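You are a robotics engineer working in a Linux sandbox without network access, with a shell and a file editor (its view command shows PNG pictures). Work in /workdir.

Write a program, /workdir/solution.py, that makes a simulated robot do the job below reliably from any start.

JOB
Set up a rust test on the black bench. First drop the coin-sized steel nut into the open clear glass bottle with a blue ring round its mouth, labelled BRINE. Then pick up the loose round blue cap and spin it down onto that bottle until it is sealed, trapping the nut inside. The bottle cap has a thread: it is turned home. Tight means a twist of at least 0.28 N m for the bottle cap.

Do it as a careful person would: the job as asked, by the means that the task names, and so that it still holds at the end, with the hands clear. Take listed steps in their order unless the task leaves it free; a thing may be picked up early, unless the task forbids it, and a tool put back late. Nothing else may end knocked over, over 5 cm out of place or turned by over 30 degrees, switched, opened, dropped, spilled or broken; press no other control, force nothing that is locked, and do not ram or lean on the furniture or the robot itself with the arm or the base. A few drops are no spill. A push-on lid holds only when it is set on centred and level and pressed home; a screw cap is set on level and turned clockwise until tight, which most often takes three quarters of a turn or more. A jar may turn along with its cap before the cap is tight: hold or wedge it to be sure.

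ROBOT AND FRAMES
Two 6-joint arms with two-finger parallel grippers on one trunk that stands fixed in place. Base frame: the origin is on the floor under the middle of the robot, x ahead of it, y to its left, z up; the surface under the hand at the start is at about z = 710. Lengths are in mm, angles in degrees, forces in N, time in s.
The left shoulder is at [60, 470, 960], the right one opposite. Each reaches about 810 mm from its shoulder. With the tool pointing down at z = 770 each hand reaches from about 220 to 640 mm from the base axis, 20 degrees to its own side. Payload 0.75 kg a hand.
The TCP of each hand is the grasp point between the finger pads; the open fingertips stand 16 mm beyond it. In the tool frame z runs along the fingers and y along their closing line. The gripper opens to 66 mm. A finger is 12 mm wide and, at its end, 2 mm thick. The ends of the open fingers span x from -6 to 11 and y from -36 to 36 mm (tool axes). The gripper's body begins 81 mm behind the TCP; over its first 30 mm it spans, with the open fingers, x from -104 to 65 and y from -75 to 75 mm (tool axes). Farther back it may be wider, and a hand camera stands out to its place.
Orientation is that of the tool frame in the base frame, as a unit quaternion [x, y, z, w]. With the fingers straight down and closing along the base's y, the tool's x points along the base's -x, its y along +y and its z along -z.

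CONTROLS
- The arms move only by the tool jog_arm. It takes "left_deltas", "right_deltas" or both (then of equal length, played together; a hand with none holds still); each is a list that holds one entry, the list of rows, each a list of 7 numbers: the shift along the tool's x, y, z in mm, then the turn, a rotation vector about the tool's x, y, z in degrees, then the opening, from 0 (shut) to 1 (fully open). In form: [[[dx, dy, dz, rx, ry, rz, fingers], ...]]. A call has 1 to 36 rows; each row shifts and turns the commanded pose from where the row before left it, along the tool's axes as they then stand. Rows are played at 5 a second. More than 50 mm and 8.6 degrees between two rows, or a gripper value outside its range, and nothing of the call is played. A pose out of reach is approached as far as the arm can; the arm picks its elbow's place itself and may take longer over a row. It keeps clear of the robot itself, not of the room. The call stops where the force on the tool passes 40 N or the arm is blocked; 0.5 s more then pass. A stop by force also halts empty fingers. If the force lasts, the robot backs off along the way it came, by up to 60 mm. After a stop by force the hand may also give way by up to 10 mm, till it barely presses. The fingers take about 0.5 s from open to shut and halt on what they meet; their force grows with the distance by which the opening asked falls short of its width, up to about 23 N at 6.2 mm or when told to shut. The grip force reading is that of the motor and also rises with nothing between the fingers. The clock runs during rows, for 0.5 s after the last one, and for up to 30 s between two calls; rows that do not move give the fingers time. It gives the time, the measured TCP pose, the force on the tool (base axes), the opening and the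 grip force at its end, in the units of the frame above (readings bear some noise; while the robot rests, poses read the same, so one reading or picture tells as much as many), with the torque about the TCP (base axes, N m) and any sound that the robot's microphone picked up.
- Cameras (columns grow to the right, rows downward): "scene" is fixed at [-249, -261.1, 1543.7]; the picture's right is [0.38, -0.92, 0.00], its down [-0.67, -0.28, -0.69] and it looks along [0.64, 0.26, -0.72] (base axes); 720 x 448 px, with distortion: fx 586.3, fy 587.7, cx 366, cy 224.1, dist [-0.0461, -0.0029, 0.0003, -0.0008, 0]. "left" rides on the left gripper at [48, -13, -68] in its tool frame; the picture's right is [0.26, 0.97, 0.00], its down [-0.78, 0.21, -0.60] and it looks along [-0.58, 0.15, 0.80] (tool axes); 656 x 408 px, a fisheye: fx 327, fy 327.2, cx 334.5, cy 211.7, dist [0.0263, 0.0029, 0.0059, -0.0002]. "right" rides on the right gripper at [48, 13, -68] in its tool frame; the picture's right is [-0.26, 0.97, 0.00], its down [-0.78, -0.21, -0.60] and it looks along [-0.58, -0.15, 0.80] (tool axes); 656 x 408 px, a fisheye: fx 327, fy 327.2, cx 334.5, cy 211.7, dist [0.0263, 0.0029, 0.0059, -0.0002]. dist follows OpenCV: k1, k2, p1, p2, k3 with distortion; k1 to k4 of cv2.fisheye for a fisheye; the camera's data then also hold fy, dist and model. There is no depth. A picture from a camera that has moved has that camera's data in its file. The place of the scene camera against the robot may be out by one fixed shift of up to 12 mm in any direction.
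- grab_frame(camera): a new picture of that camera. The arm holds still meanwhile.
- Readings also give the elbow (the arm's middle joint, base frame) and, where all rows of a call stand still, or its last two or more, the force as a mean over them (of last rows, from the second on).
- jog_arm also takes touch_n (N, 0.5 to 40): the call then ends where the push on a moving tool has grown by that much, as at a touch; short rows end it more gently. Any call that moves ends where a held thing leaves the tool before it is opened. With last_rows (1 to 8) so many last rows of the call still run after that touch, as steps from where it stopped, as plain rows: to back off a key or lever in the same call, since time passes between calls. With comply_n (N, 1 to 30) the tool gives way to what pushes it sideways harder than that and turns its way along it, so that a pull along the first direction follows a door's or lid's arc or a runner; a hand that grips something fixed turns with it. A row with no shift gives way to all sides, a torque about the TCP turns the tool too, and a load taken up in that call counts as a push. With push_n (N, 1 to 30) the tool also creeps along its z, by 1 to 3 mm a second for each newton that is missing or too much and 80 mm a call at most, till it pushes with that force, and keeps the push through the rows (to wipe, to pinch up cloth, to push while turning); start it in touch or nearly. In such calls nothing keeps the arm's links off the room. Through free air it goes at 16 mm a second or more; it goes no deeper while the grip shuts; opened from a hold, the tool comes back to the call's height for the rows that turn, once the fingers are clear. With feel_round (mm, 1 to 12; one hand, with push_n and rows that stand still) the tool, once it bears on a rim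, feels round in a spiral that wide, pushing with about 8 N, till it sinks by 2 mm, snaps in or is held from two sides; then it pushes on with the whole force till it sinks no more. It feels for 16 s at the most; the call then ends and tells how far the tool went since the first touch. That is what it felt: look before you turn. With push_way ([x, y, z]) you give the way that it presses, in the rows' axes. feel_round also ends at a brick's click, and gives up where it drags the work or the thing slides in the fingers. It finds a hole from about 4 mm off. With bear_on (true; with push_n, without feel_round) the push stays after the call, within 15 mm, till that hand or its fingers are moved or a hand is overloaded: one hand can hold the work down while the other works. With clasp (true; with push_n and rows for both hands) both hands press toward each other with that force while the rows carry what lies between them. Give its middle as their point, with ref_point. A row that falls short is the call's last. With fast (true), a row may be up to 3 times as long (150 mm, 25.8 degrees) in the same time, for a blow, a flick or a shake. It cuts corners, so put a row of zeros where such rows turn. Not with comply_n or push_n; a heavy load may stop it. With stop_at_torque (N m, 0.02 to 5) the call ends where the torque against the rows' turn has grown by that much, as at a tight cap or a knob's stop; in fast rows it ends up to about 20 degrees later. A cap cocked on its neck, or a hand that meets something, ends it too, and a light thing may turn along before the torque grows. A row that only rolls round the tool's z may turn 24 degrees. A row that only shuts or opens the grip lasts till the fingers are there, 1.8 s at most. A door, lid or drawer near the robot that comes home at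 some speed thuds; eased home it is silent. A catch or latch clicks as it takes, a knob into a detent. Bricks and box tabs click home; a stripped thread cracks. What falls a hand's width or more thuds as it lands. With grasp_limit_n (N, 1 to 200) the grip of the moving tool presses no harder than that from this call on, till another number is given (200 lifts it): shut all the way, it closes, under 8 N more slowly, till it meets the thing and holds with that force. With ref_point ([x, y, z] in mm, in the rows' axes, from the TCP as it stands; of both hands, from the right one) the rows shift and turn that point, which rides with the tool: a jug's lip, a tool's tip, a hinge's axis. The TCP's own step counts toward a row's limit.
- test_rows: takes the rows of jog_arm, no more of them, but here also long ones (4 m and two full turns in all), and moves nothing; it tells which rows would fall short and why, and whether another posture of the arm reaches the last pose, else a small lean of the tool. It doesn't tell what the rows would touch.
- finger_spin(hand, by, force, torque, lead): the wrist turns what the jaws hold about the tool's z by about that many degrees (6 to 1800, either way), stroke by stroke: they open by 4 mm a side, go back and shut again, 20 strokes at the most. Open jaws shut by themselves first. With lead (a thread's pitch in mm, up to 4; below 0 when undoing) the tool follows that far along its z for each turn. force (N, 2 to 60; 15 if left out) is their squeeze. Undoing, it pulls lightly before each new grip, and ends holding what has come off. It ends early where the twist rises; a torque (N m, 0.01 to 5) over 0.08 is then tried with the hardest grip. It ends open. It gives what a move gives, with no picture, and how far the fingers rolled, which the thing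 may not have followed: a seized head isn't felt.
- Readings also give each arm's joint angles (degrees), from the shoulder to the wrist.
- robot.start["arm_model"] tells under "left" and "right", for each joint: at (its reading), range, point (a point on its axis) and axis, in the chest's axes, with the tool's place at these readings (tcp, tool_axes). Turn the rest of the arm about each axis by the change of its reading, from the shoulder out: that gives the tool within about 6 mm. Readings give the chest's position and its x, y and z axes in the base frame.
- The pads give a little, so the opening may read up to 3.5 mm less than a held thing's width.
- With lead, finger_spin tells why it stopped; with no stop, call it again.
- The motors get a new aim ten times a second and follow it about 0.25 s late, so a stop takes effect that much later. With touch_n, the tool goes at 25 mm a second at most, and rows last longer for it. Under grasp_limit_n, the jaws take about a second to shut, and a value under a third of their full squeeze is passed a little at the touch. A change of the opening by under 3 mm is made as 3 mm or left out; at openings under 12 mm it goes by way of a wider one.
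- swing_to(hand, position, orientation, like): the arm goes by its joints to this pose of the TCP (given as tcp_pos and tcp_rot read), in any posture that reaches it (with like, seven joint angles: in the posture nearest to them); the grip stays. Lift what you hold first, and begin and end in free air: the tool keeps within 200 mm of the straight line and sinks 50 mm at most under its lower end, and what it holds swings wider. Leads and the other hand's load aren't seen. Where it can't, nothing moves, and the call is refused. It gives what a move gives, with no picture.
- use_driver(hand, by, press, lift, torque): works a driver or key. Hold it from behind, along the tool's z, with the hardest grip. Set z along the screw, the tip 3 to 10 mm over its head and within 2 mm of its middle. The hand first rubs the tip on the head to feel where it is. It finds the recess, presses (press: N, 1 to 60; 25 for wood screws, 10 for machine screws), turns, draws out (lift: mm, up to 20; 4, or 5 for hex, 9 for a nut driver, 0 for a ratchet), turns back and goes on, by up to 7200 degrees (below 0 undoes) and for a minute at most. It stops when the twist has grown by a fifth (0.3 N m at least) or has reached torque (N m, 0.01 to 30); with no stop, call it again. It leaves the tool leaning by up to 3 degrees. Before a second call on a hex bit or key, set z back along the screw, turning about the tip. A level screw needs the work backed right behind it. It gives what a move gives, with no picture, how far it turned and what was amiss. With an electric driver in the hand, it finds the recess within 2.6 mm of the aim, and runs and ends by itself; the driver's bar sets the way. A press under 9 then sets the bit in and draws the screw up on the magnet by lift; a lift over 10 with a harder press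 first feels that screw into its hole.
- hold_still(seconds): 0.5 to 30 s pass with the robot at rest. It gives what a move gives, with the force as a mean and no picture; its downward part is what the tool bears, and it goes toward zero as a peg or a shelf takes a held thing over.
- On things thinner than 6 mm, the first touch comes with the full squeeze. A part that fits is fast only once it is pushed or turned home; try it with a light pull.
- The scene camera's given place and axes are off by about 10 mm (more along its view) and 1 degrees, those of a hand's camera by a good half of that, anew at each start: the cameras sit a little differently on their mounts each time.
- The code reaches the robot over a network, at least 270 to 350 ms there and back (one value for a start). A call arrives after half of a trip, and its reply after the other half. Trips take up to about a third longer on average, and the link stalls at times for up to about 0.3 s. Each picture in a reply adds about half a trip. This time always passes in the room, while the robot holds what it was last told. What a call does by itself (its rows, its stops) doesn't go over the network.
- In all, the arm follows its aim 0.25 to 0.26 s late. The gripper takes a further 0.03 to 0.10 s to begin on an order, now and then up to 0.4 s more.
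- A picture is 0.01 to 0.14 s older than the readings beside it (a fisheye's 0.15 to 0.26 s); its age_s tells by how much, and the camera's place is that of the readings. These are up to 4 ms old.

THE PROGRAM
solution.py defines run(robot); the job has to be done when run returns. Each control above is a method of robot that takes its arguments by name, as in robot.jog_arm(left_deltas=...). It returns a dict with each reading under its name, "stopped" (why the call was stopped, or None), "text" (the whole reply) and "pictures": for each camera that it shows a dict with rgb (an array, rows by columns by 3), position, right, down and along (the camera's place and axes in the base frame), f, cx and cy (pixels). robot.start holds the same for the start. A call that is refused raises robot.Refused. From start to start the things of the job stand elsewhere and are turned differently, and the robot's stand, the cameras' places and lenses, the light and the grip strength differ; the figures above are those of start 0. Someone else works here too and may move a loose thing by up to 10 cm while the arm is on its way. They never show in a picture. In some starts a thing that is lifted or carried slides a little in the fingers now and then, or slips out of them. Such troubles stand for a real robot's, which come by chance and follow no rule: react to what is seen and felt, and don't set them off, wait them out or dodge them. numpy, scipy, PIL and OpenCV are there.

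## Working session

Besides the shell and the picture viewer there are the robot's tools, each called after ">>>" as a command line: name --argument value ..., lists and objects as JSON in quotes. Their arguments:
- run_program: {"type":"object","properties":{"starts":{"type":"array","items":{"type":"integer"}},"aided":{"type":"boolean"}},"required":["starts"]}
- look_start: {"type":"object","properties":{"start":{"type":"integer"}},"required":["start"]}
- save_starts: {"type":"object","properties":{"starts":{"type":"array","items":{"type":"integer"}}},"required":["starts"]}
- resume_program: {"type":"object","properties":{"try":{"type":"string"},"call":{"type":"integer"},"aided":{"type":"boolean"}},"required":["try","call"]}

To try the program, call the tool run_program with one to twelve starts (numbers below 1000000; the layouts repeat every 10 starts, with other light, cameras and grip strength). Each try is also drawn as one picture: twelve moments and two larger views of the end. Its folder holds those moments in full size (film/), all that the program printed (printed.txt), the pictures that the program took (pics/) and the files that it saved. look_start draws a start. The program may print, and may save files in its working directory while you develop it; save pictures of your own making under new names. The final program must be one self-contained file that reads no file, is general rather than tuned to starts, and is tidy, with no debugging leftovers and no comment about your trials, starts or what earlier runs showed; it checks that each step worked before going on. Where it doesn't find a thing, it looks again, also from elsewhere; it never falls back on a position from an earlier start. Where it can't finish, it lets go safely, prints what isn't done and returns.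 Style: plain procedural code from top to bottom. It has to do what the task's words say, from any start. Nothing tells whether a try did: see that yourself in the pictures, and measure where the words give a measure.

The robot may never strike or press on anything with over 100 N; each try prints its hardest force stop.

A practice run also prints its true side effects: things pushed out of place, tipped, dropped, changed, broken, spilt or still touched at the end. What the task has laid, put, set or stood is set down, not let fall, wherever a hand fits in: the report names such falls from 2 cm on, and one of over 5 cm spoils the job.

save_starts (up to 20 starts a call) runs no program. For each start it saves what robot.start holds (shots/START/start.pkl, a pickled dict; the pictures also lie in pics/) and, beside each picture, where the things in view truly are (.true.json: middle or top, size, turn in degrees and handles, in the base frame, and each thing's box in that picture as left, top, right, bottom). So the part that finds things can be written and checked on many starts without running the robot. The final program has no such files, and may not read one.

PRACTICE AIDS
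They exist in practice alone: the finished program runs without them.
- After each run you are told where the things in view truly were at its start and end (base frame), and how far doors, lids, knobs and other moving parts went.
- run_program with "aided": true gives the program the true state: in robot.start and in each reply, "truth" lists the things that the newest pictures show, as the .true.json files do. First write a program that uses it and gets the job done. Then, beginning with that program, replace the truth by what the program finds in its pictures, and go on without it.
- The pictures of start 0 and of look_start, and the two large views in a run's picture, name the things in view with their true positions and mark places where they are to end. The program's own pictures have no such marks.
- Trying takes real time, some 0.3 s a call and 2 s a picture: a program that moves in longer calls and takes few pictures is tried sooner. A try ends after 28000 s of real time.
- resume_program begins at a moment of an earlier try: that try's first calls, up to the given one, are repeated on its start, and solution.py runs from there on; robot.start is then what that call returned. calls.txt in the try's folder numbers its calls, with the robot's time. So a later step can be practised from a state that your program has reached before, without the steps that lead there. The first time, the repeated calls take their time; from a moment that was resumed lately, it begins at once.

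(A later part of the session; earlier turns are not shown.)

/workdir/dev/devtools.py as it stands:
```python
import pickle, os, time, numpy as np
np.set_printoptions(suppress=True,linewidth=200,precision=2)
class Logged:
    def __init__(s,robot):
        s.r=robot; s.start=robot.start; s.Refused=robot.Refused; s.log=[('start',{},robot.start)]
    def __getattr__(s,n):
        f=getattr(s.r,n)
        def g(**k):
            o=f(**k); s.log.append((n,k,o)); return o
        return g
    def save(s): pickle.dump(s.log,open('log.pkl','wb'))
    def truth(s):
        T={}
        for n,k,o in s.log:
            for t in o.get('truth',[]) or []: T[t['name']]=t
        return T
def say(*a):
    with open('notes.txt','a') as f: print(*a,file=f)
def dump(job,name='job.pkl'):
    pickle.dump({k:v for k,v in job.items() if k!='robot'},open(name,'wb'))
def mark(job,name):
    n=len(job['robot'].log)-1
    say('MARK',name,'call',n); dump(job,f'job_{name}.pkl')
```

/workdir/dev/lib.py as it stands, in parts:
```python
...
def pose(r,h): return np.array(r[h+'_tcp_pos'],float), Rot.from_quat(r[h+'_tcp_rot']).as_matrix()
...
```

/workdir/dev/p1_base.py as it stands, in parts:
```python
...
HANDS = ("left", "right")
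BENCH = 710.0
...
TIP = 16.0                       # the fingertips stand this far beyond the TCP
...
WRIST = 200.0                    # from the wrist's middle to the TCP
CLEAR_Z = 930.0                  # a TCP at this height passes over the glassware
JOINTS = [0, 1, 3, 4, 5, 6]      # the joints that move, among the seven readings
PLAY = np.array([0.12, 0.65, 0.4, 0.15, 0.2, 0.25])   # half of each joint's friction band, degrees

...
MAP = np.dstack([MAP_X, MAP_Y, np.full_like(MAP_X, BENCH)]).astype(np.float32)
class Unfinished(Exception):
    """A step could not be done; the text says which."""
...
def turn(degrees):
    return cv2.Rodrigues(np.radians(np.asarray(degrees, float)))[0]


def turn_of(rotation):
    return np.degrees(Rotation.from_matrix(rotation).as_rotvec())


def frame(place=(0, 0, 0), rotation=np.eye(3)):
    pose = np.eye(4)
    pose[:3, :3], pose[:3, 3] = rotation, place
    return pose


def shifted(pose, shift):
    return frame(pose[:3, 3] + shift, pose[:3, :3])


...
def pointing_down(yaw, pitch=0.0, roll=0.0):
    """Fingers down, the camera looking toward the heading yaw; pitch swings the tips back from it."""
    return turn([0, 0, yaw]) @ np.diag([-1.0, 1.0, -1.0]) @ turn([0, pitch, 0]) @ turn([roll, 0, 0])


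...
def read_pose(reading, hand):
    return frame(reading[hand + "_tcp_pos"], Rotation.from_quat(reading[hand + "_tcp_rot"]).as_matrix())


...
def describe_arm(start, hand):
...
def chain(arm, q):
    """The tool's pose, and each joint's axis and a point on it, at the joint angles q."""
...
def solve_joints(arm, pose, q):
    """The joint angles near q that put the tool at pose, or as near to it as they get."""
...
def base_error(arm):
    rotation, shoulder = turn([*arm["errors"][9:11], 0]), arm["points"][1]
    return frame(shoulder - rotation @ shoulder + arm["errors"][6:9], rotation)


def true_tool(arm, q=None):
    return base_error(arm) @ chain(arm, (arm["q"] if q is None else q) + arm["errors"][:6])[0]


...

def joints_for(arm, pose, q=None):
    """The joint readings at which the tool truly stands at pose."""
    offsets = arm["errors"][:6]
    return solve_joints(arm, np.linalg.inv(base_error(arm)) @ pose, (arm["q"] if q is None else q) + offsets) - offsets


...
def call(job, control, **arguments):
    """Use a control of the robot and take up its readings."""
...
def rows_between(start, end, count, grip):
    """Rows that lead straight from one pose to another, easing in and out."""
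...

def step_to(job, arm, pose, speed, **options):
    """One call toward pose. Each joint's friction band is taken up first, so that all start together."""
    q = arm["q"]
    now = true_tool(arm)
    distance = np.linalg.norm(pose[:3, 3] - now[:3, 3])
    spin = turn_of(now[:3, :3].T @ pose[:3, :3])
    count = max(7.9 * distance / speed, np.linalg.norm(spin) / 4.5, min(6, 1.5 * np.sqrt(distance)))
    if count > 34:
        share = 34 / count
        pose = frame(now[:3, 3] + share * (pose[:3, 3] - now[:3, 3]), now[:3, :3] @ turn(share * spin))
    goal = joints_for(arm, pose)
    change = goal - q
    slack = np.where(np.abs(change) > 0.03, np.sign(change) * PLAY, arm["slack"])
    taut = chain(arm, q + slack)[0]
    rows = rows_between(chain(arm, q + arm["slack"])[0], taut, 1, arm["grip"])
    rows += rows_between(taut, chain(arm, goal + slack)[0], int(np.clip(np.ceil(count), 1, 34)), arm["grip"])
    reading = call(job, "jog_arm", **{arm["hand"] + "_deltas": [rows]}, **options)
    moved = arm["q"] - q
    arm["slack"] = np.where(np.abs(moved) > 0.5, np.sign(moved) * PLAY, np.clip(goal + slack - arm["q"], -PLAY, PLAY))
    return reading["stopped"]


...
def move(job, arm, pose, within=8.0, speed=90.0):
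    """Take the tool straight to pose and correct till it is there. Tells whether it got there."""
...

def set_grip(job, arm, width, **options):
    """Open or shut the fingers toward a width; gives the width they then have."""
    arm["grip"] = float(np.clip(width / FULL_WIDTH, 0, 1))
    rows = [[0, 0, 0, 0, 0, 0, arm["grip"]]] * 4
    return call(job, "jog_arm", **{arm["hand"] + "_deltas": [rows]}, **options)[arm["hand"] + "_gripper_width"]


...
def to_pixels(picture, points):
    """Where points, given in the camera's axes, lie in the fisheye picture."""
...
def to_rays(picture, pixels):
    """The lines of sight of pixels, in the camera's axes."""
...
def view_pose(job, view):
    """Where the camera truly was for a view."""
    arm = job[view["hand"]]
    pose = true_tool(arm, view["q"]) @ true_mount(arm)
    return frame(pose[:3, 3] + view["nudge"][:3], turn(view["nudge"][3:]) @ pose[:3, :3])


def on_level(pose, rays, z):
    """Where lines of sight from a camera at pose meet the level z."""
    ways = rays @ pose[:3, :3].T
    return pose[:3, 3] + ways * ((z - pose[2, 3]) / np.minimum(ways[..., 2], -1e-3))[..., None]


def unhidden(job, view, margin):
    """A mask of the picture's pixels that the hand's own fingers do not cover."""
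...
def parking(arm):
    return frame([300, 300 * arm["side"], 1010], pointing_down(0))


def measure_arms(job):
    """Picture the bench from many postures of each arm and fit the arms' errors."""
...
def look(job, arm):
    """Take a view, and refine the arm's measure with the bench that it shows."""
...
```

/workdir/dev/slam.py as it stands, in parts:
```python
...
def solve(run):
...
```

View /workdir/pics/m0.png

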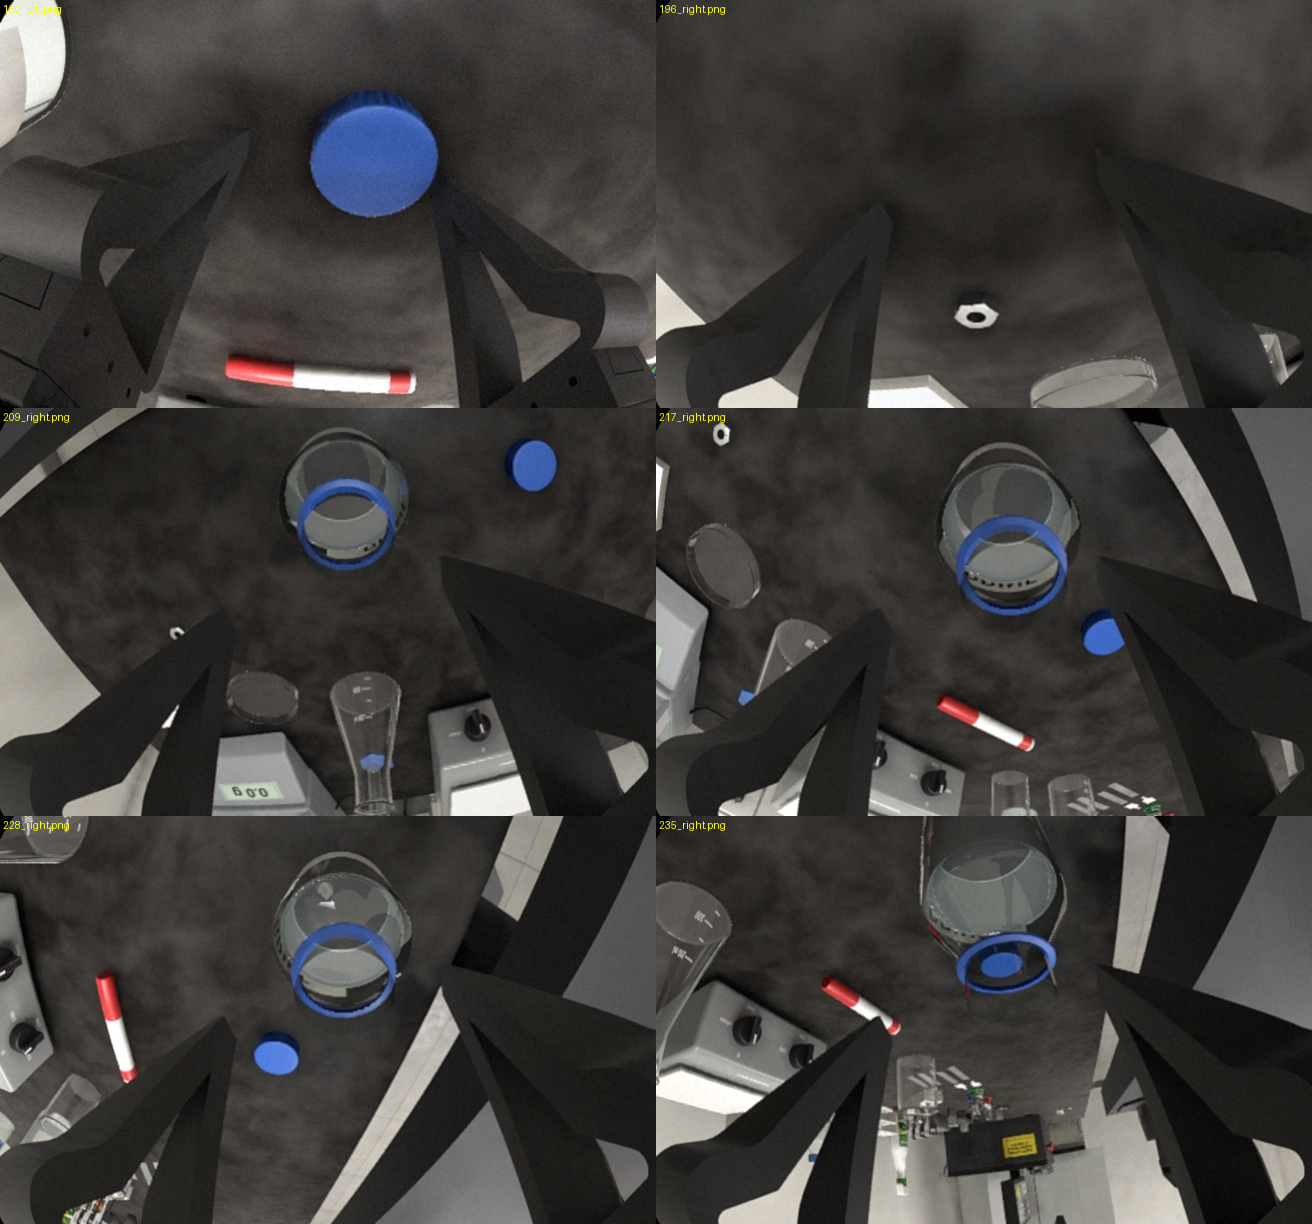

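```bash
cd /workdir/dev; cat > t4.py <<'EOF'
exec(open('p1_base.py').read())
from devtools import *
import sys
L=pickle.load(open(f'../runs/{sys.argv[1]}/log.pkl','rb'))
a,b=int(sys.argv[2]),int(sys.argv[3])
for h in HANDS:
    arm=describe_arm(L[0][2],h);q=arm['q']
    for i,(n,k,o) in enumerate(L):
        if h+'_tcp_pos' not in o:continue
        q2=solve_joints(arm,read_pose(o,h),np.array(o[h+'_joint angles'])[JOINTS])
        if a<=i<=b and n=='jog_arm' and h+'_deltas' in k:
            T=chain(arm,q)[0]
            for r in k[h+'_deltas'][0]: T=T@frame(r[:3],turn(r[3:6]))
            print(i,h[0],len(k[h+'_deltas'][0]),'cmd',solve_joints(arm,T,q)-q,'got',q2-q,o[h+'_tcp_pos'])
        q=q2
EOF
python3 t4.py 005_start0 86 114
```

```text
91 l 7 cmd [-0.2   5.81  0.28 -0.04 -6.49  0.61] got [-0.07  5.79  0.11 -0.17 -6.66  0.81] [302.2, 51.6, 777.3]
92 l 4 cmd [-0.12  0.04  0.16  0.14  0.56 -0.91] got [-0.16  0.24  0.1   0.14  0.57 -0.58] [301.1, 54.9, 774.7]
93 l 4 cmd [ 0.24 -1.31  0.08 -0.02 -0.83  0.68] got [ 0.02 -0.07  0.07 -0.08 -0.76  0.61] [302.5, 53.0, 775.1]
94 l 3 cmd [ 0.01 -0.14 -0.01  0.07  0.75 -0.94] got [ 0.04  0.03 -0.06  0.14  0.54 -0.95] [301.0, 53.9, 775.0]
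95 l 3 cmd [-0.02 -0.17  0.06 -0.31 -0.6   1.01] got [ 0.   -0.03  0.05 -0.24 -0.02  0.73] [301.4, 54.4, 775.0]
96 l 3 cmd [-0.02 -0.14  0.    0.3  -0.18 -0.72] got [-0.03 -0.05  0.02  0.07 -0.21 -0.31] [301.9, 53.8, 775.4]
97 l 3 cmd [ 0.   -0.09 -0.02  0.11  0.4   0.5 ] got [-0.02 -0.04  0.01  0.28  0.33 -0.18] [300.8, 54.3, 775.7]
98 l 3 cmd [ 0.02 -0.05 -0.02 -0.3  -0.4   0.27] got [-0.   -0.05  0.11 -0.05 -0.24  0.6 ] [301.1, 54.2, 775.7]
99 l 3 cmd [ 0.02  0.01 -0.76 -0.12 -0.06 -0.83] got [ 0.05 -0.   -0.44 -0.03 -0.26 -0.96] [302.9, 50.8, 777.7]
100 l 4 cmd [-0.23  0.    0.8  -0.08  0.4   1.13] got [-0.   -0.05  0.22 -0.52  0.11  1.14] [303.1, 53.0, 777.0]
101 l 3 cmd [-0.03  1.3   0.06  0.73  0.11 -1.01] got [-0.18  0.03  0.26  0.99 -0.06 -0.95] [301.5, 53.7, 775.8]
102 l 3 cmd [ 0.24  0.02 -0.8  -0.87  0.16  0.95] got [-0.07 -0.05 -0.48 -0.36  0.66  0.21] [303.2, 53.5, 778.1]
106 l 11 cmd [ 0.22  4.39  0.78  0.39 -5.07  0.02] got [ 0.3   3.92  0.08 -0.05 -4.65  0.59] [303.9, 50.7, 745.9]
107 l 5 cmd [-0.24  0.45  0.23  0.13 -0.04 -1.06] got [-0.01  0.35  0.45  0.11 -0.35 -1.04] [302.1, 53.4, 741.2]
108 l 3 cmd [-0.08  0.11 -0.8   0.02  0.4   0.97] got [ 0.05  0.    0.08 -0.1   0.14  1.04] [301.4, 54.2, 740.8]
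109 l 3 cmd [-0.13  0.1  -0.29  0.12  0.17 -1.07] got [-0.21  0.14 -0.16  0.29  0.03 -1.1 ] [302.6, 54.3, 740.3]
110 l 3 cmd [ 0.24 -1.3  -0.14 -0.31  0.15  1.04] got [-0.01  0.05 -0.49 -0.21  0.35  0.73] [304.1, 52.9, 741.8]
111 l 4 cmd [ 0.1  -0.08  0.8   0.3  -0.4  -0.7 ] got [ 0.13 -0.03  0.02  0.16 -0.33 -0.34] [303.5, 51.2, 742.1]
112 l 4 cmd [-0.24 -0.05  0.33 -0.3   0.4   0.5 ] got [-0.2   0.02  0.24 -0.14  0.51  0.02] [303.3, 55.2, 740.8]
113 l 4 cmd [ 0.24 -0.07  0.09  0.03 -0.79  0.11] got [ 0.21 -0.07  0.27 -0.22 -0.61  0.56] [302.6, 54.3, 740.4]
114 l 3 cmd [-0.24  0.01 -0.81  0.27  0.62 -0.94] got [-0.04  0.07 -0.41  0.34  0.25 -0.94] [303.1, 52.5, 741.5]
```

```bash
cat > /workdir/solution.py <<'EOF'
import sys; sys.path.insert(0,'/workdir/dev')
exec(open('/workdir/dev/p1_base.py').read())
from devtools import *
def fine(job,arm,pose,play,dead,cost,gain):
    q=arm['q'];now,axes,points=chain(arm,q+arm['errors'][:6]);now=true_tool(arm)
    miss=np.r_[pose[:3,3]-now[:3,3],turn_of(pose[:3,:3]@now[:3,:3].T)]
    J=np.c_[np.radians(np.cross(axes,now[:3,3]-points)),axes].T
    W=np.array([1,1,0.6,1,1,0.3])
    change=np.linalg.solve(J.T@(W[:,None]**2*J)+np.diag(np.array(cost)**2),J.T@(W**2*miss))*gain
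    slack=np.where(np.abs(change)>dead,np.sign(change)*play,arm['slack'])
    rows=rows_between(chain(arm,q+arm['slack'])[0],chain(arm,q+change+slack)[0],2,arm['grip'])+[[0,0,0,0,0,0,arm['grip']]]
    call(job,'jog_arm',**{arm['hand']+'_deltas':[rows]})
    arm['slack']=np.clip(q+change+slack-arm['q'],-play,play)
def run(robot):
    global PLAY
    robot=Logged(robot)
    job={"robot":robot,"reading":robot.start,"views":[],"links":[]}
    for h in HANDS: job[h]=describe_arm(robot.start,h)
    for h in HANDS: move(job,job[h],parking(job[h]))
    V={'plain':([0,0,0,0,0,0],0.03,[0]*6,1),
       'some':([0.05,0.45,0.2,0,0,0],0.06,[0]*6,0.9),
       'wrist':([0.05,0.45,0.2,0,0,0],0.06,[5,3,4,0.3,0.3,0.1],0.9),
       'wrist2':([0.05,0.6,0.25,0.05,0.05,0],0.05,[8,4,6,0.3,0.3,0.1],0.8)}
    for name,(play,dead,cost,gain) in V.items():
        PLAY=np.array(play,float); rng=np.random.default_rng(1); E=[]
        for h in HANDS:
            arm=job[h];arm['slack']*=0
            for k in range(4):
                P=frame([rng.uniform(280,380),arm['side']*rng.uniform(40,200),rng.uniform(900,930)],pointing_down(arm['side']*rng.uniform(-90,0)))
                move(job,arm,shifted(P,[0,0,40]),within=15); step_to(job,arm,P,40)
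                e=[]
                for i in range(8):
                    T=true_tool(arm);d=T[:3,3]-P[:3,3];e.append([np.hypot(*d[:2]),abs(d[2]),np.hypot(*turn_of(T[:3,:3]@P[:3,:3].T)[:2])])
                    if i<7:fine(job,arm,P,PLAY,dead,cost,gain)
                E.append(e)
            move(job,arm,parking(arm),within=30)
        E=np.array(E);say(name)
        for j in range(3):say('  ',np.median(E[:,:,j],0),E[:,:,j].max(0))
EOF
```

```text
(no output)
```

>>> run_program --starts '[1]'

```text
start 1: the program ran to its end; ended at 562 s after 298 calls; force stops 0; side effects: none; picture: runs/006_start1/film.png
truly, at the start (base frame, mm): nut middle [317.0, -183.0, 714.0], turned 170.0 degrees; lab bottle middle [257.0, -18.0, 780.0], turned 13.0 degrees; conical flask middle [530.0, -70.0, 782.0], turned -90.0 degrees; bottle cap middle [300.0, 120.0, 718.0], turned -90.0 degrees; petri dish middle [500.0, -190.0, 717.0], turned -90.0 degrees; stirrer plate stir dial middle [573.0, 55.0, 760.0], turned to 0.0 degrees (shut 0.0, open 180.0); marker cap middle [476.0, 96.0, 718.0], turned -176.0 degrees; pad of report forms middle [490.0, -340.0, 714.0], turned -85.0 degrees; marker pen middle [471.0, 147.0, 719.0], turned -176.0 degrees; measuring cylinder middle [700.0, -90.0, 835.0], turned -90.0 degrees
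truly, at the end (base frame, mm): nut middle [317.0, -183.0, 714.0], turned 170.0 degrees; lab bottle middle [257.0, -18.0, 780.0], turned 13.0 degrees; bottle cap middle [300.0, 120.0, 718.0], turned -90.0 degrees; medium lab beaker middle [510.0, 360.0, 757.0], turned -80.0 degrees; pad of report forms middle [490.0, -340.0, 714.0], turned -85.0 degrees; marker pen middle [471.0, 147.0, 719.0], turned -176.0 degrees; petri dish middle [500.0, -190.0, 717.0], turned -90.0 degrees; small lab beaker middle [561.0, 271.0, 748.0], turned -120.0 degrees; first strip end middle [470.0, 454.0, 711.0], turned to 0.0 degrees (shut 0.0, open 90.0); blue bottle cap middle [660.0, 400.0, 878.0], turned -90.0 degrees; marker cap middle [476.0, 96.0, 718.0], turned -176.0 degrees; second strip end middle [501.0, 469.0, 711.0], turned to 0.0 degrees (shut 0.0, open 90.0); aluminium strip middle [470.0, 504.0, 711.0], turned -90.0 degrees; stirrer plate heat dial middle [573.0, 145.0, 760.0], turned to 270.0 degrees (shut 270.0, open 0.0); conical flask middle [530.0, -70.0, 782.0], turned -90.0 degrees; third strip end middle [538.0, 457.0, 711.0], turned to 0.0 degrees (shut 0.0, open 90.0)
truly, parts that move: stirrer plate stir dial turns from 0 (shut) to 180 (open) degrees: 0 at the start, 0 to 0 on the way, 0 at the end; first strip end turns from 0 (shut) to 90 (open) degrees: 0 at the start, 0 to 0 on the way, 0 at the end; second strip end turns from 0 (shut) to 90 (open) degrees: 0 at the start, 0 to 0 on the way, 0 at the end; stirrer plate heat dial turns from 270 (shut) to 0 (open) degrees: 270 at the start, 270 to 270 on the way, 270 at the end; third strip end turns from 0 (shut) to 90 (open) degrees: 0 at the start, 0 to 0 on the way, 0 at the end; lab balance tare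 button slides from 0 (shut) to 2 (open) mm: -0 at the start, -0 to -0 on the way, -0 at the end
```

```bash
cd /workdir; d=$(ls -d runs/* | tail -1); cat $d/notes.txt
```

```text
plain
   [3.08 1.22 1.22 1.11 1.39 0.85 0.93 0.78] [6.3  2.   2.14 2.24 2.02 2.25 1.34 1.56]
   [4.76 1.46 2.11 2.23 2.13 1.19 1.07 0.79] [13.6   3.36  2.81  6.21  3.71  2.71  1.9   2.2 ]
   [0.96 0.2  0.29 0.32 0.41 0.24 0.14 0.14] [2.   0.7  0.51 0.69 0.73 0.41 0.36 0.26]
some
   [1.21 0.9  0.95 1.09 1.01 0.78 0.7  0.76] [3.18 1.61 1.6  1.75 1.59 1.51 1.89 1.81]
   [2.91 0.56 1.01 1.18 0.84 0.84 0.99 1.04] [9.46 2.31 2.38 1.7  2.81 4.01 3.7  2.16]
   [0.41 0.16 0.16 0.21 0.28 0.2  0.29 0.14] [1.31 0.26 0.41 0.41 0.41 0.41 0.41 0.51]
wrist
   [0.96 0.99 0.92 0.64 0.6  0.49 0.54 0.31] [2.44 1.8  1.71 0.89 0.98 1.29 1.65 1.45]
   [2.88 1.1  1.12 1.28 1.32 1.13 1.01 0.9 ] [8.66 2.6  2.56 2.46 2.56 2.26 1.83 1.63]
   [0.26 0.3  0.54 0.52 0.53 0.44 0.41 0.41] [1.24 0.67 0.99 0.67 0.65 0.98 0.51 0.49]
wrist2
   [0.97 0.73 0.47 0.4  0.65 0.5  0.72 0.86] [2.01 1.69 1.34 1.03 1.17 0.97 1.07 1.54]
   [1.91 1.18 0.79 0.89 1.09 1.22 0.95 0.86] [6.66 3.06 1.96 1.73 1.86 1.76 2.1  1.8 ]
   [0.29 0.34 0.42 0.36 0.45 0.45 0.44 0.36] [0.57 0.49 0.62 0.92 0.81 0.83 0.72 0.77]
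```

```bash
cd /workdir/dev; python3 - <<'EOF'
s=open('p1_base.py').read()
s=s.replace("PLAY = np.array([0.12, 0.65, 0.4, 0.15, 0.2, 0.25])   # half of each joint's friction band, degrees",
"PLAY = np.array([0.05, 0.5, 0.22, 0, 0, 0])          # half of each joint's friction band, degrees\nRELUCTANCE = np.array([6, 3.5, 5, 0.3, 0.3, 0.1])    # the last millimetre is left to the wrist")
a=s.index("def step_to(");b=s.index("def set_grip(")
s=s[:a]+'''def drive(job, arm, goal, count, **options):
    """One call toward the joint readings goal. The friction bands are taken up first, so all joints start together."""
    q = arm["q"]
    slack = np.where(np.abs(goal - q) > 0.06, np.sign(goal - q) * PLAY, arm["slack"])
    taut = chain(arm, q + slack)[0]
    rows = rows_between(chain(arm, q + arm["slack"])[0], taut, 1, arm["grip"])
    rows += rows_between(taut, chain(arm, goal + slack)[0], count, arm["grip"]) + [[0, 0, 0, 0, 0, 0, arm["grip"]]]
    reading = call(job, "jog_arm", **{arm["hand"] + "_deltas": [rows]}, **options)
    moved = arm["q"] - q
    arm["slack"] = np.where(np.abs(moved) > 0.5, np.sign(moved) * PLAY, np.clip(goal + slack - arm["q"], -PLAY, PLAY))
    return reading["stopped"]


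def step_to(job, arm, pose, speed, **options):
    """One call straight toward pose, at up to speed (mm/s); a long way is only begun."""
    now = true_tool(arm)
    shift, spin = pose[:3, 3] - now[:3, 3], turn_of(now[:3, :3].T @ pose[:3, :3])
    distance = np.linalg.norm(shift)
    count = max(7.9 * distance / speed, np.linalg.norm(spin) / 4.5, min(6, 1.5 * np.sqrt(distance)), 1)
    share = min(1.0, 34 / count)
    goal = joints_for(arm, frame(now[:3, 3] + share * shift, now[:3, :3] @ turn(share * spin)))
    return drive(job, arm, goal, min(34, int(np.ceil(count))), **options)


def miss_of(arm, pose):
    """The shift (mm) and the turn (degrees) that still part the tool from pose."""
    now = true_tool(arm)
    return np.r_[pose[:3, 3] - now[:3, 3], turn_of(pose[:3, :3] @ now[:3, :3].T)]


def move(job, arm, pose, within=8.0, speed=90.0):
    """Take the tool straight to pose; a degree counts as two millimetres."""
    stops = 0
    for _ in range(14):
        if np.linalg.norm(miss_of(arm, pose) * [1, 1, 1, 2, 2, 2]) < within:
            return
        stops += bool(step_to(job, arm, pose, speed / (1 + stops)))
        if stops > 3:
            break
    if np.linalg.norm(miss_of(arm, pose) * [1, 1, 1, 2, 2, 2]) > 2 * within + 4:
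        raise Unfinished("the %s arm did not get where it had to go" % arm["hand"])


def place(job, arm, pose, across=0.5, height=1.2, speed=40.0):
    """Take the tool to pose and trim till it is within the given bounds, if it can be."""
    move(job, arm, pose, 4.0, speed)
    weights = np.array([1, 1, 0.6, 1, 1, 0.3])
    for attempt in range(14):
        miss, ease = miss_of(arm, pose), 1 + attempt / 12
        if np.hypot(*miss[:2]) < across * ease and abs(miss[2]) < height * ease and np.hypot(*miss[3:5]) < 0.7 * ease:
            return
        tool, axes, points = chain(arm, arm["q"] + arm["errors"][:6])
        slope = weights[:, None] * np.c_[np.radians(np.cross(axes, tool[:3, 3] - points)), axes].T
        change = np.linalg.solve(slope.T @ slope + np.diag(RELUCTANCE ** 2), slope.T @ (weights * miss))
        drive(job, arm, arm["q"] + 0.85 * change, 1)


'''+s[b:]
open('p1_base.py','w').write(s)
EOF
cat > p2_see.py <<'EOF'


# ---------------------------------------------------------------- finding the things

def blue_mask(view):
    """The strongly blue pixels, with the camera's colour cast taken out."""
    if "blue" not in view:
        rgb = cv2.GaussianBlur(view["rgb"].astype(np.float32), (0, 0), 0.7)
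        grey = np.median(rgb[::4, ::4].reshape(-1, 3), axis=0) + 2
        red, _, blue = np.moveaxis(rgb * grey.mean() / grey, 2, 0)
        view["blue"] = ((blue - red) / (blue + red + 30) > 0.2).astype(np.uint8)
    return view["blue"]


def blue_outlines(job, view):
    """The lines of sight along the free edge of each blue patch, and how much of the patch is hollow."""
    mask = blue_mask(view)
    free = unhidden(job, view, 3)
    free[:2], free[-2:], free[:, :2], free[:, -2:] = 0, 0, 0, 0
    for contour in cv2.findContours(mask, cv2.RETR_EXTERNAL, cv2.CHAIN_APPROX_NONE)[0]:
        edge = contour[:, 0]
        edge = edge[free[edge[:, 1], edge[:, 0]] > 0]
        if len(edge) >= 50:
            hull = cv2.fillConvexPoly(np.zeros_like(mask), cv2.convexHull(contour), 1)
            yield to_rays(view, edge.astype(float)), 1 - mask[hull > 0].mean()


def passing(camera, rays, shape, height):
    """Where lines of sight pass closest to the axis of a short cylinder, in the cylinder's own axes.

    A shape is its middle (x, y, z), its tilt (about x and y) and its radius.
    """
    local = np.linalg.inv(frame(shape[:3], turn([*shape[3:5], 0]))) @ camera
    low, high = (on_level(local, rays, z)[:, :2] for z in (-height / 2, height / 2))
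    span = high - low
    share = np.clip(-np.sum(low * span, 1) / (np.sum(span ** 2, 1) + 1e-9), 0, 1)
    return low + share[:, None] * span


def fit_round(camera, rays, guess, spread, height):
    """Fit a short cylinder to an outline. Gives its shape and the share of its round that the outline bears out."""
    guess, spread = np.array(guess, float), np.array(spread, float)

    def gaps(shape):
        return np.linalg.norm(passing(camera, rays, shape, height), axis=1) - shape[5]

    pixel = np.linalg.norm(camera[:3, 3] - guess[:3]) / 327
    shape = guess
    for scale in (8 * pixel, 1.5 * pixel):
        def misfit(trial):
            gap = gaps(trial) / scale
            return np.r_[np.sign(gap) * np.sqrt(np.log1p(gap ** 2)) * scale / pixel / 2, (trial - guess) / spread]
        shape = least_squares(misfit, shape, x_scale=np.minimum(spread, 3), max_nfev=25).x
    spots = passing(camera, rays, shape, height)
    fitting = np.abs(gaps(shape)) < 0.4 + 1.3 * pixel
    sectors = np.unique(np.floor(np.arctan2(spots[fitting, 1], spots[fitting, 0]) * 12 / np.pi))
    return shape, len(sectors) / 24 * min(1.0, fitting.mean() / 0.7)


def find_round(job, view, z, radius, height, hollow):
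    """The level blue discs (or rings) of this size and at this height in a view: shapes and scores."""
    camera, found = view_pose(job, view), []
    for rays, emptiness in blue_outlines(job, view):
        spots = on_level(camera, rays, z)[:, :2]
        middle, span = (spots.min(0) + spots.max(0)) / 2, np.ptp(spots, axis=0).max()
        if (emptiness > 0.35) != hollow or not 1.2 * radius < span < 4.5 * radius:
            continue
        shape, score = fit_round(camera, rays, [*middle, z, 0, 0, radius], [50, 50, 0.05, 0.02, 0.02, 0.3], height)
        if score > 0.5 and abs(shape[5] - radius) < 1.8:
            found.append((shape, score))
    return found


def find_caps(job, view):
    return find_round(job, view, BENCH + CAP_HEIGHT / 2, CAP_RADIUS, CAP_HEIGHT, False)


def find_rings(job, view):
    return find_round(job, view, RING_Z, RING_RADIUS, RING_HEIGHT, True)


def flatten(view, camera, image, middle, z, reach, step):
    """The picture laid flat on the level z, in a square round middle."""
    offsets = np.arange(-reach, reach + step / 2, step)
    x, y = np.meshgrid(middle[0] + offsets, middle[1] + offsets, indexing="ij")
    pixels = to_pixels(view, (np.dstack([x, y, np.full_like(x, z)]) - camera[:3, 3]) @ camera[:3, :3])
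    return cv2.remap(image, pixels.astype(np.float32), None, cv2.INTER_LINEAR), offsets


def find_nuts(job, view):
    """The small bright six-sided things with a dark hole that lie alone on the bench: (x, y, z, heading) and scores."""
    camera, top, found = view_pose(job, view), BENCH + NUT_HEIGHT, []
    grey = view["rgb"].min(2).astype(np.float32)
    smooth = cv2.GaussianBlur(grey, (0, 0), 0.8)
    ground = cv2.medianBlur(smooth.astype(np.uint8), 101).astype(np.float32)
    ground = np.minimum(ground, np.percentile(smooth, 60))
    count, _, boxes, middles = cv2.connectedComponentsWithStats((smooth > 1.6 * ground + 25).astype(np.uint8))
    for box, middle in zip(boxes[1:], middles[1:]):
        spot = on_level(camera, to_rays(view, middle), top)
        size = max(box[2:4]) * np.linalg.norm(spot - camera[:3, 3]) / view["f"]
        if box[4] < 25 or not 10 < size < 34 or np.linalg.norm(spot[:2] - camera[:2, 3]) > 1.7 * (camera[2, 3] - top):
            continue
        flat, offsets = flatten(view, camera, grey, spot, top, 22, 0.4)
        x, y = np.meshgrid(offsets, offsets, indexing="ij")
        away = np.hypot(x, y)
        dark, bright = np.median(flat[(away > 14) & (away < 20)]), np.percentile(flat[away < 9], 75)
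        lit = ((flat > (dark + bright) / 2) & (away < 15)).astype(np.uint8)
        if bright < 1.6 * dark + 25 or lit.sum() < 100:
            continue
        body = cv2.fillConvexPoly(np.zeros_like(lit), cv2.convexHull(cv2.findNonZero(lit)), 1) > 0
        centre = np.array([x[body].mean(), y[body].mean()])
        around = (x - centre[0]) + 1j * (y - centre[1])
        model = (np.abs(around) < 8.5) & (np.abs(around) > 4.3)
        score = np.corrcoef(flat[away < 18], model[away < 18])[0, 1]
        hole = flat[np.abs(around) < 3].mean()
        if score > 0.68 and 150 < body.sum() * 0.16 < 340 and hole < dark + 0.6 * (bright - dark):
            corners = np.degrees(np.angle(np.sum(around[body] ** 6))) / 6
            found.append((np.r_[spot[:2] + centre, top, corners], score))
    return found
EOF
python3 - <<'EOF'
s=open('/workdir/dev/p1_base.py').read()
s=s.replace("JOINTS = [0","""NUT_WIDTH, NUT_HEIGHT = 16.0, 8.0
CAP_RADIUS, CAP_HEIGHT = 21.0, 16.0
RING_RADIUS, RING_HEIGHT, RING_Z = 21.0, 3.0, BENCH + 122
BOTTLE_RADIUS, MOUTH_Z = 35.0, BENCH + 140

JOINTS = [0""",1)
open('/workdir/dev/p1_base.py','w').write(s)
EOF
cat > t5.py <<'EOF'
exec(open('p1_base.py').read());exec(open('p2_see.py').read())
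from devtools import *
job=pickle.load(open('../runs/005_start0/job.pkl','rb'))
V=job['views']
R=[];C=[]
for i,v in enumerate(V):
    r=find_rings(job,v);c=find_caps(job,v);n=find_nuts(job,v)
    f=lambda L,k:[(s[k].round(1).tolist(),round(float(x),2)) for s,x in L]
    print(i,'ring',f(r,[0,1,5]),'cap',f(c,[0,1,5]),'nut',f(n,[0,1,3]))
    cam=view_pose(job,v)
    for rays,e in blue_outlines(job,v):
        for s,x in r:
            if x>0.9 and np.median(np.abs(np.linalg.norm(passing(cam,rays,s,3),axis=1)-21))<2:R.append((cam,rays))
        for s,x in c:
            if x>0.9 and np.median(np.abs(np.linalg.norm(passing(cam,rays,s,16),axis=1)-21))<2:C.append((cam,rays))
for nm,D,g in (('ring',R,[280,-80,832,0,0,21,3,0]),('cap',C,[300,70,718,0,0,21,16,0])):
    s=least_squares(lambda p:np.concatenate([(np.linalg.norm(passing(c,r,p,p[6]),axis=1)-p[5])/(np.linalg.norm(c[:3,3]-p[:3])/327)-p[7] for c,r in D]),g,loss='soft_l1')
    print(nm,len(D),s.x,np.median(np.abs(s.fun)))
EOF
python3 t5.py
```

```text
0 ring [] cap [([293.7, 76.3, 21.0], 0.62)] nut []
1 ring [] cap [] nut []
2 ring [([274.8, -78.5, 20.8], 1.0)] cap [] nut []
3 ring [] cap [([293.1, 76.0, 21.0], 1.0)] nut [([317.4, -253.5, 29.2], 0.82)]
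4 ring [] cap [] nut []
5 ring [] cap [] nut [([317.3, -253.5, 23.9], 0.81)]
6 ring [([274.8, -78.5, 20.7], 0.96)] cap [([292.4, 76.1, 20.9], 1.0), ([686.4, -126.4, 21.1], 0.58)] nut []
7 ring [([274.4, -79.1, 21.0], 1.0)] cap [([292.9, 75.7, 20.9], 1.0)] nut [([317.1, -253.9, 24.2], 0.82)]
8 ring [] cap [([293.2, 76.1, 21.1], 1.0)] nut []
9 ring [([275.2, -78.1, 20.9], 1.0)] cap [([293.5, 76.6, 21.3], 1.0)] nut [([317.6, -253.4, 23.3], 0.87)]
10 ring [] cap [([293.0, 76.6, 21.3], 0.88)] nut []
11 ring [([275.3, -75.8, 21.1], 1.0)] cap [([293.6, 77.5, 21.1], 1.0)] nut [([317.3, -253.9, 20.7], 0.89)]
12 ring [([275.4, -76.3, 21.0], 0.96)] cap [([293.4, 77.4, 21.0], 1.0)] nut [([317.3, -253.7, 21.8], 0.89)]
13 ring [] cap [([293.5, 77.4, 21.1], 1.0)] nut []
14 ring [([273.8, -76.4, 21.1], 1.0)] cap [([293.0, 77.2, 21.0], 1.0)] nut []
15 ring [] cap [([292.9, 77.6, 20.9], 1.0)] nut [([317.2, -253.7, 20.2], 0.9)]
16 ring [] cap [([292.8, 77.1, 20.8], 1.0)] nut []
17 ring [([272.6, -75.9, 20.8], 0.54)] cap [([292.5, 77.1, 20.8], 1.0)] nut [([317.6, -253.6, 24.6], 0.88)]
18 ring [([273.4, -75.9, 21.2], 1.0)] cap [([293.0, 77.0, 20.9], 1.0)] nut []
19 ring [([274.2, -75.9, 21.0], 1.0)] cap [] nut []
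20 ring [([274.9, -76.6, 21.1], 1.0)] cap [([293.6, 77.4, 21.1], 1.0)] nut [([317.3, -253.5, 22.9], 0.89)]
21 ring [([274.9, -77.7, 21.1], 1.0)] cap [] nut [([317.2, -253.4, 20.7], 0.85)]
22 ring [([275.4, -77.7, 20.6], 0.53)] cap [([293.4, 76.7, 21.3], 1.0)] nut [([317.3, -253.3, 21.8], 0.87)]
23 ring [] cap [([293.4, 76.5, 21.1], 1.0)] nut []
24 ring [] cap [([293.2, 76.3, 21.0], 1.0)] nut []
25 ring [] cap [([293.2, 76.3, 20.8], 0.96)] nut []
26 ring [] cap [] nut [([317.1, -254.0, 21.9], 0.9)]
27 ring [] cap [] nut [([317.4, -254.0, 21.3], 0.92)]
28 ring [] cap [] nut [([380.6, -280.8, 25.6], 0.89)]
29 ring [] cap [] nut [([381.1, -280.7, 24.9], 0.88)]
30 ring [([275.4, -76.6, 21.0], 1.0)] cap [([293.6, 77.3, 21.0], 1.0)] nut []
31 ring [([274.9, -76.1, 20.9], 1.0)] cap [([293.4, 77.4, 20.9], 0.54)] nut [([380.6, -280.2, 23.2], 0.88)]
32 ring [([274.2, -76.4, 20.9], 1.0)] cap [([293.3, 77.3, 21.0], 1.0)] nut []
33 ring [] cap [] nut []
ring 14 [274.63 -76.68 833.77  -0.11   0.03  20.6   -1.16   0.9 ] 0.4980808475274551
cap 20 [293.11  76.34 719.4    0.61   0.79  20.95  12.55   0.5 ] 0.3484415188336969
```

```bash
cd /workdir/dev; python3 - <<'EOF'
s=open('p1_base.py').read()
s=s.replace("RING_RADIUS, RING_HEIGHT, RING_Z = 21.0, 3.0, BENCH + 122","RING_RADIUS, RING_Z = 21.0, BENCH + 124")
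s=s.replace("CLEAR_Z = 930.0 ","CLEAR_Z = 897.0 ")
s=s.replace('''    return solve_joints(arm, np.linalg.inv(base_error(arm)) @ pose, (arm["q"] if q is None else q) + offsets) - offsets
''','''    q = solve_joints(arm, np.linalg.inv(base_error(arm)) @ pose, arm["q"] + offsets) - offsets
    return (q + 180) % 360 - 180
''').replace("def joints_for(arm, pose, q=None):","def joints_for(arm, pose):")
s=s.replace('''    now = true_tool(arm)
    shift, spin = pose''','''    now, roll = true_tool(arm), joints_for(arm, pose)[5] - arm["q"][5]
    if abs(roll) > 140:
        pose = pose @ frame(rotation=turn([0, 0, arm["side"] * (roll - np.sign(roll) * 120)]))
    shift, spin = pose''')
open('p1_base.py','w').write(s)
s=open('p2_see.py').read()
a=s.index("def passing(");b=s.index("def flatten(")
s=s[:a]+'''def passing(camera, rays, shape):
    """Where lines of sight pass closest to the axis of a short cylinder, in the cylinder's own axes.

    A shape is the middle of its top (x, y, z), its tilt (about x and y), its radius and its height.
    """
    local = np.linalg.inv(frame(shape[:3], turn([*shape[3:5], 0]))) @ camera
    top, foot = (on_level(local, rays, z)[:, :2] for z in (0, -shape[6]))
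    span = foot - top
    share = np.clip(-np.sum(top * span, 1) / (np.sum(span ** 2, 1) + 1e-9), 0, 1)
    return top + share[:, None] * span


def fit_round(camera, rays, guess, spread):
    """Fit a short cylinder to an outline. Gives its shape and the share of its round that the outline bears out."""
    guess, spread = np.array(guess, float), np.array(spread, float)
    pixel = np.linalg.norm(camera[:3, 3] - guess[:3]) / 327

    def gaps(shape):
        return (np.linalg.norm(passing(camera, rays, shape), axis=1) - shape[5]) / pixel - 0.5

    def misfit(shape, scale):
        gap = gaps(shape)
        return np.r_[np.sign(gap) * scale / 2 * np.sqrt(np.log1p((gap / scale) ** 2)), (shape - guess) / spread]

    shape = guess
    for scale in (8, 1.5):
        shape = least_squares(misfit, shape, args=(scale,), x_scale=np.minimum(spread, 3), max_nfev=25).x
    fitting = np.abs(gaps(shape)) < 1.3 + 0.4 / pixel
    spots = passing(camera, rays[fitting], shape)
    sectors = np.unique(np.floor(np.arctan2(spots[:, 1], spots[:, 0]) * 12 / np.pi))
    return shape, len(sectors) / 24 * min(1.0, fitting.mean() / 0.7)


def find_round(job, view, z, radius, height, hollow):
    """The level blue discs (or rings) of this size whose top is at z: shapes and scores."""
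    camera, found = view_pose(job, view), []
    for rays, emptiness in blue_outlines(job, view):
        spots = on_level(camera, rays, z - height / 2)[:, :2]
        middle, span = (spots.min(0) + spots.max(0)) / 2, np.ptp(spots, axis=0).max()
        if (emptiness > 0.35) != hollow or not 1.2 * radius < span < 4.5 * radius:
            continue
        shape, score = fit_round(camera, rays, [*middle, z, 0, 0, radius, height],
                                 [50, 50, 0.03, 0.02, 0.02, 0.2, height / 10])
        if score > 0.6 and abs(shape[5] - radius) < 1.5:
            found.append((shape, score))
    return found


def find_caps(job, view):
    return find_round(job, view, BENCH + CAP_HEIGHT, CAP_RADIUS, CAP_HEIGHT - 2, False)


def find_rings(job, view):
    return find_round(job, view, RING_Z + 0.75, RING_RADIUS, 1.5, True)


'''+s[b:]
open('p2_see.py','w').write(s)
EOF
cat > t6.py <<'EOF'
exec(open('p1_base.py').read());exec(open('p2_see.py').read())
from devtools import *
import sys
out=[]
for run in sys.argv[1:]:
    job=pickle.load(open(f'../runs/{run}/job_cal.pkl','rb'))
    S=[];M=[]
    for v in job['views']:
        pose=view_pose(job,v);px=to_pixels(v,(MAP-pose[:3,3])@pose[:3,:3]).astype(np.float32)
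        light=np.log(v['rgb'].astype(np.float32).mean(2)+8)
        m=(cv2.remap(unhidden(job,v,12),px,None,cv2.INTER_NEAREST)>0)&(np.linalg.norm(MAP[...,:2]-pose[:2,3],axis=-1)<1.5*(pose[2,3]-BENCH))
        f=cv2.remap(cv2.GaussianBlur(light,(0,0),1.0),px,None,cv2.INTER_LINEAR)
        f=f-np.median(f[v['bare']>0]);S.append(np.where(m,f,np.nan))
        M.append(np.where(m,v['bare'],np.nan))
    import warnings;warnings.simplefilter('ignore')
    med=np.nan_to_num(np.nanmedian(S,0),nan=2);fr=np.nan_to_num(np.nanmean(M,0))
    out.append(np.hstack([np.clip(100+med*150,0,255),fr*255]).astype(np.uint8)[::-1,::-1])
cv2.imwrite('../pics/m0.png',np.vstack(out))
EOF
python3 t6.py 005_start0
```

```text
(no output)
```

View /workdir/pics/m0.png

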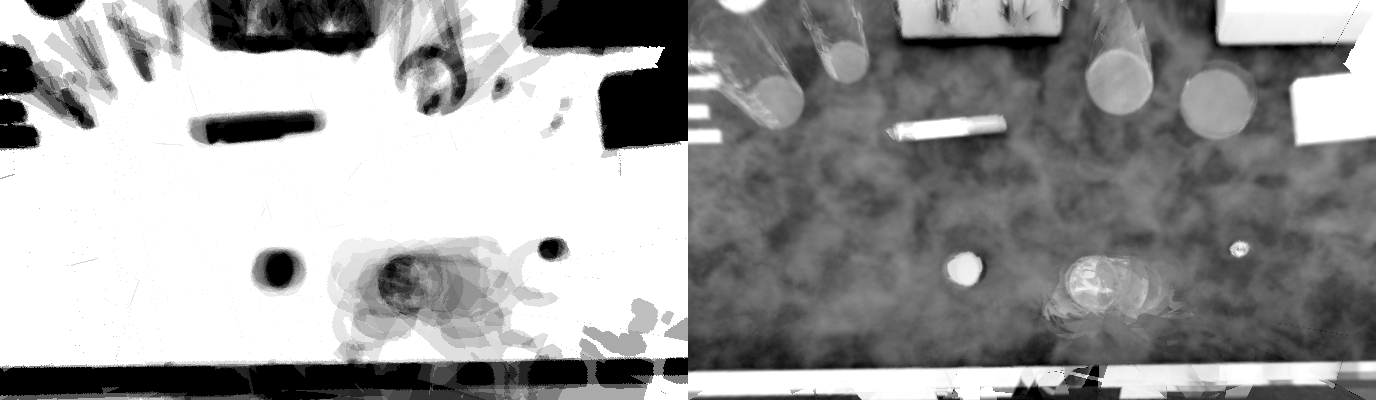

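```bash
cd /workdir/dev; cat >> p2_see.py <<'EOF'


def map_clutter(job):
    """Mark where the bench is not bare. What all views agree on lies or stands there."""
    layers, coarse = [], MAP[::4, ::4]
    for view in job["views"]:
        pose = view_pose(job, view)
        pixels = to_pixels(view, (coarse - pose[:3, 3]) @ pose[:3, :3]).astype(np.float32)
        light = cv2.GaussianBlur(np.log(view["rgb"].astype(np.float32).mean(2) + 8), (0, 0), 1.5)
        flat, bare = cv2.remap(light, pixels, None, cv2.INTER_LINEAR), view["bare"][::4, ::4] > 0
        hidden = cv2.remap(unhidden(job, view, 12), pixels, None, cv2.INTER_NEAREST) == 0
        hidden |= np.linalg.norm(coarse[..., :2] - pose[:2, 3], axis=-1) > 1.5 * (pose[2, 3] - BENCH)
        if bare.any():
            layers.append(np.ma.array(flat - np.median(flat[bare]), mask=hidden))
    taken = (np.ma.median(np.ma.array(layers), axis=0).filled(1.0) > 0.36).astype(np.uint8)
    job["clutter"] = coarse[cv2.morphologyEx(taken, cv2.MORPH_OPEN, np.ones((2, 2), np.uint8)) > 0][:, :2]


def agreed(job, views, finder, least):
    """The place within reach that most views show for a thing, if at least so many do."""
    found = [shape for view in views for shape, _ in finder(job, view)
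             if 170 < shape[0] < 620 and abs(shape[1]) < 450]
    if not found:
        return None
    found = np.array(found)
    together = np.linalg.norm(found[:, None, :2] - found[None, :, :2], axis=2) < 7
    best = together[np.argmax(together.sum(1))]
    if best.sum() < least:
        return None
    return np.r_[np.median(found[best, :2], axis=0), found[best][-1, 2:]]


def nearest(found, place, reach):
    """Of the things found in a view, the one nearest to place, if it lies within reach of it."""
    near = [shape for shape, _ in found if np.linalg.norm(shape[:2] - place[:2]) < reach]
    return min(near, key=lambda shape: np.linalg.norm(shape[:2] - place[:2])) if near else None
EOF
cat > /workdir/solution.py <<'EOF'
import sys; sys.path.insert(0,'/workdir/dev')
exec(open('/workdir/dev/p1_base.py').read());exec(open('/workdir/dev/p2_see.py').read())
from devtools import *
def over(job,arm,xy,R):
    now=true_tool(arm)
    if now[2,3]<CLEAR_Z-10: move(job,arm,frame([*now[:2,3],CLEAR_Z],now[:3,:3]))
    move(job,arm,frame([*xy[:2],CLEAR_Z],R))
def pick(job,arm,thing,finder,R,z):
    over(job,arm,thing,R)
    for h in (60,25):
        place(job,arm,frame([*thing[:2],z+h],R),2,3)
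        new=nearest(finder(job,look(job,arm)),thing,120); say('seen',new)
        thing=new
    place(job,arm,frame([*thing[:2],z+10],R),1,2)
    place(job,arm,frame([*thing[:2],z],R),0.5,1,20)
    say('at',miss_of(arm,frame([*thing[:2],z],R)),job['reading'][arm['hand']+'_force'])
    look(job,arm)
    say('width',set_grip(job,arm,0),job['reading'][arm['hand']+'_grip_force'],true_tool(arm)[:3,3])
    look(job,arm)
    move(job,arm,frame([*thing[:2],z+40],R),speed=40)
    look(job,arm)
def run(robot):
    robot=Logged(robot)
    job={"robot":robot,"reading":robot.start,"views":[],"links":[]}
    for h in HANDS: job[h]=describe_arm(robot.start,h)
    try:
        measure_arms(job)
        for h in HANDS: say(h,job[h]['errors'])
        mark(job,'cal')
        nut,cap,ring=(agreed(job,job['views'],f,3) for f in (find_nuts,find_caps,find_rings))
        say(nut,cap,ring)
        arm=job['right']; R=pointing_down((nut[3]+30)%60-30)
        set_grip(job,arm,45)
        pick(job,arm,nut,find_nuts,R,BENCH+TIP+1.5)
        R=pointing_down(60)
        over(job,arm,ring,R)
        ring=nearest(find_rings(job,look(job,arm)),ring,120);say('ring',ring)
        place(job,arm,frame([*ring[:2],MOUTH_Z+TIP+4],R))
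        look(job,arm)
        say(set_grip(job,arm,26),job['reading']['text'][-200:])
        look(job,arm)
        over(job,arm,ring,R);set_grip(job,arm,66)
        look(job,arm)
        move(job,arm,frame([*(ring[:2]+[10,20]),CLEAR_Z+20],pointing_down(60,20)));look(job,arm)
        move(job,arm,parking(arm))
        arm=job['left']; R=pointing_down(-30)
        pick(job,arm,cap,find_caps,R,BENCH+TIP+2)
        over(job,arm,ring,R)
        ring=nearest(find_rings(job,look(job,arm)),ring,120);say('ring',ring)
        job['ring']=ring
        mark(job,'hover')
    finally: robot.save()
EOF
```

```text
(no output)
```

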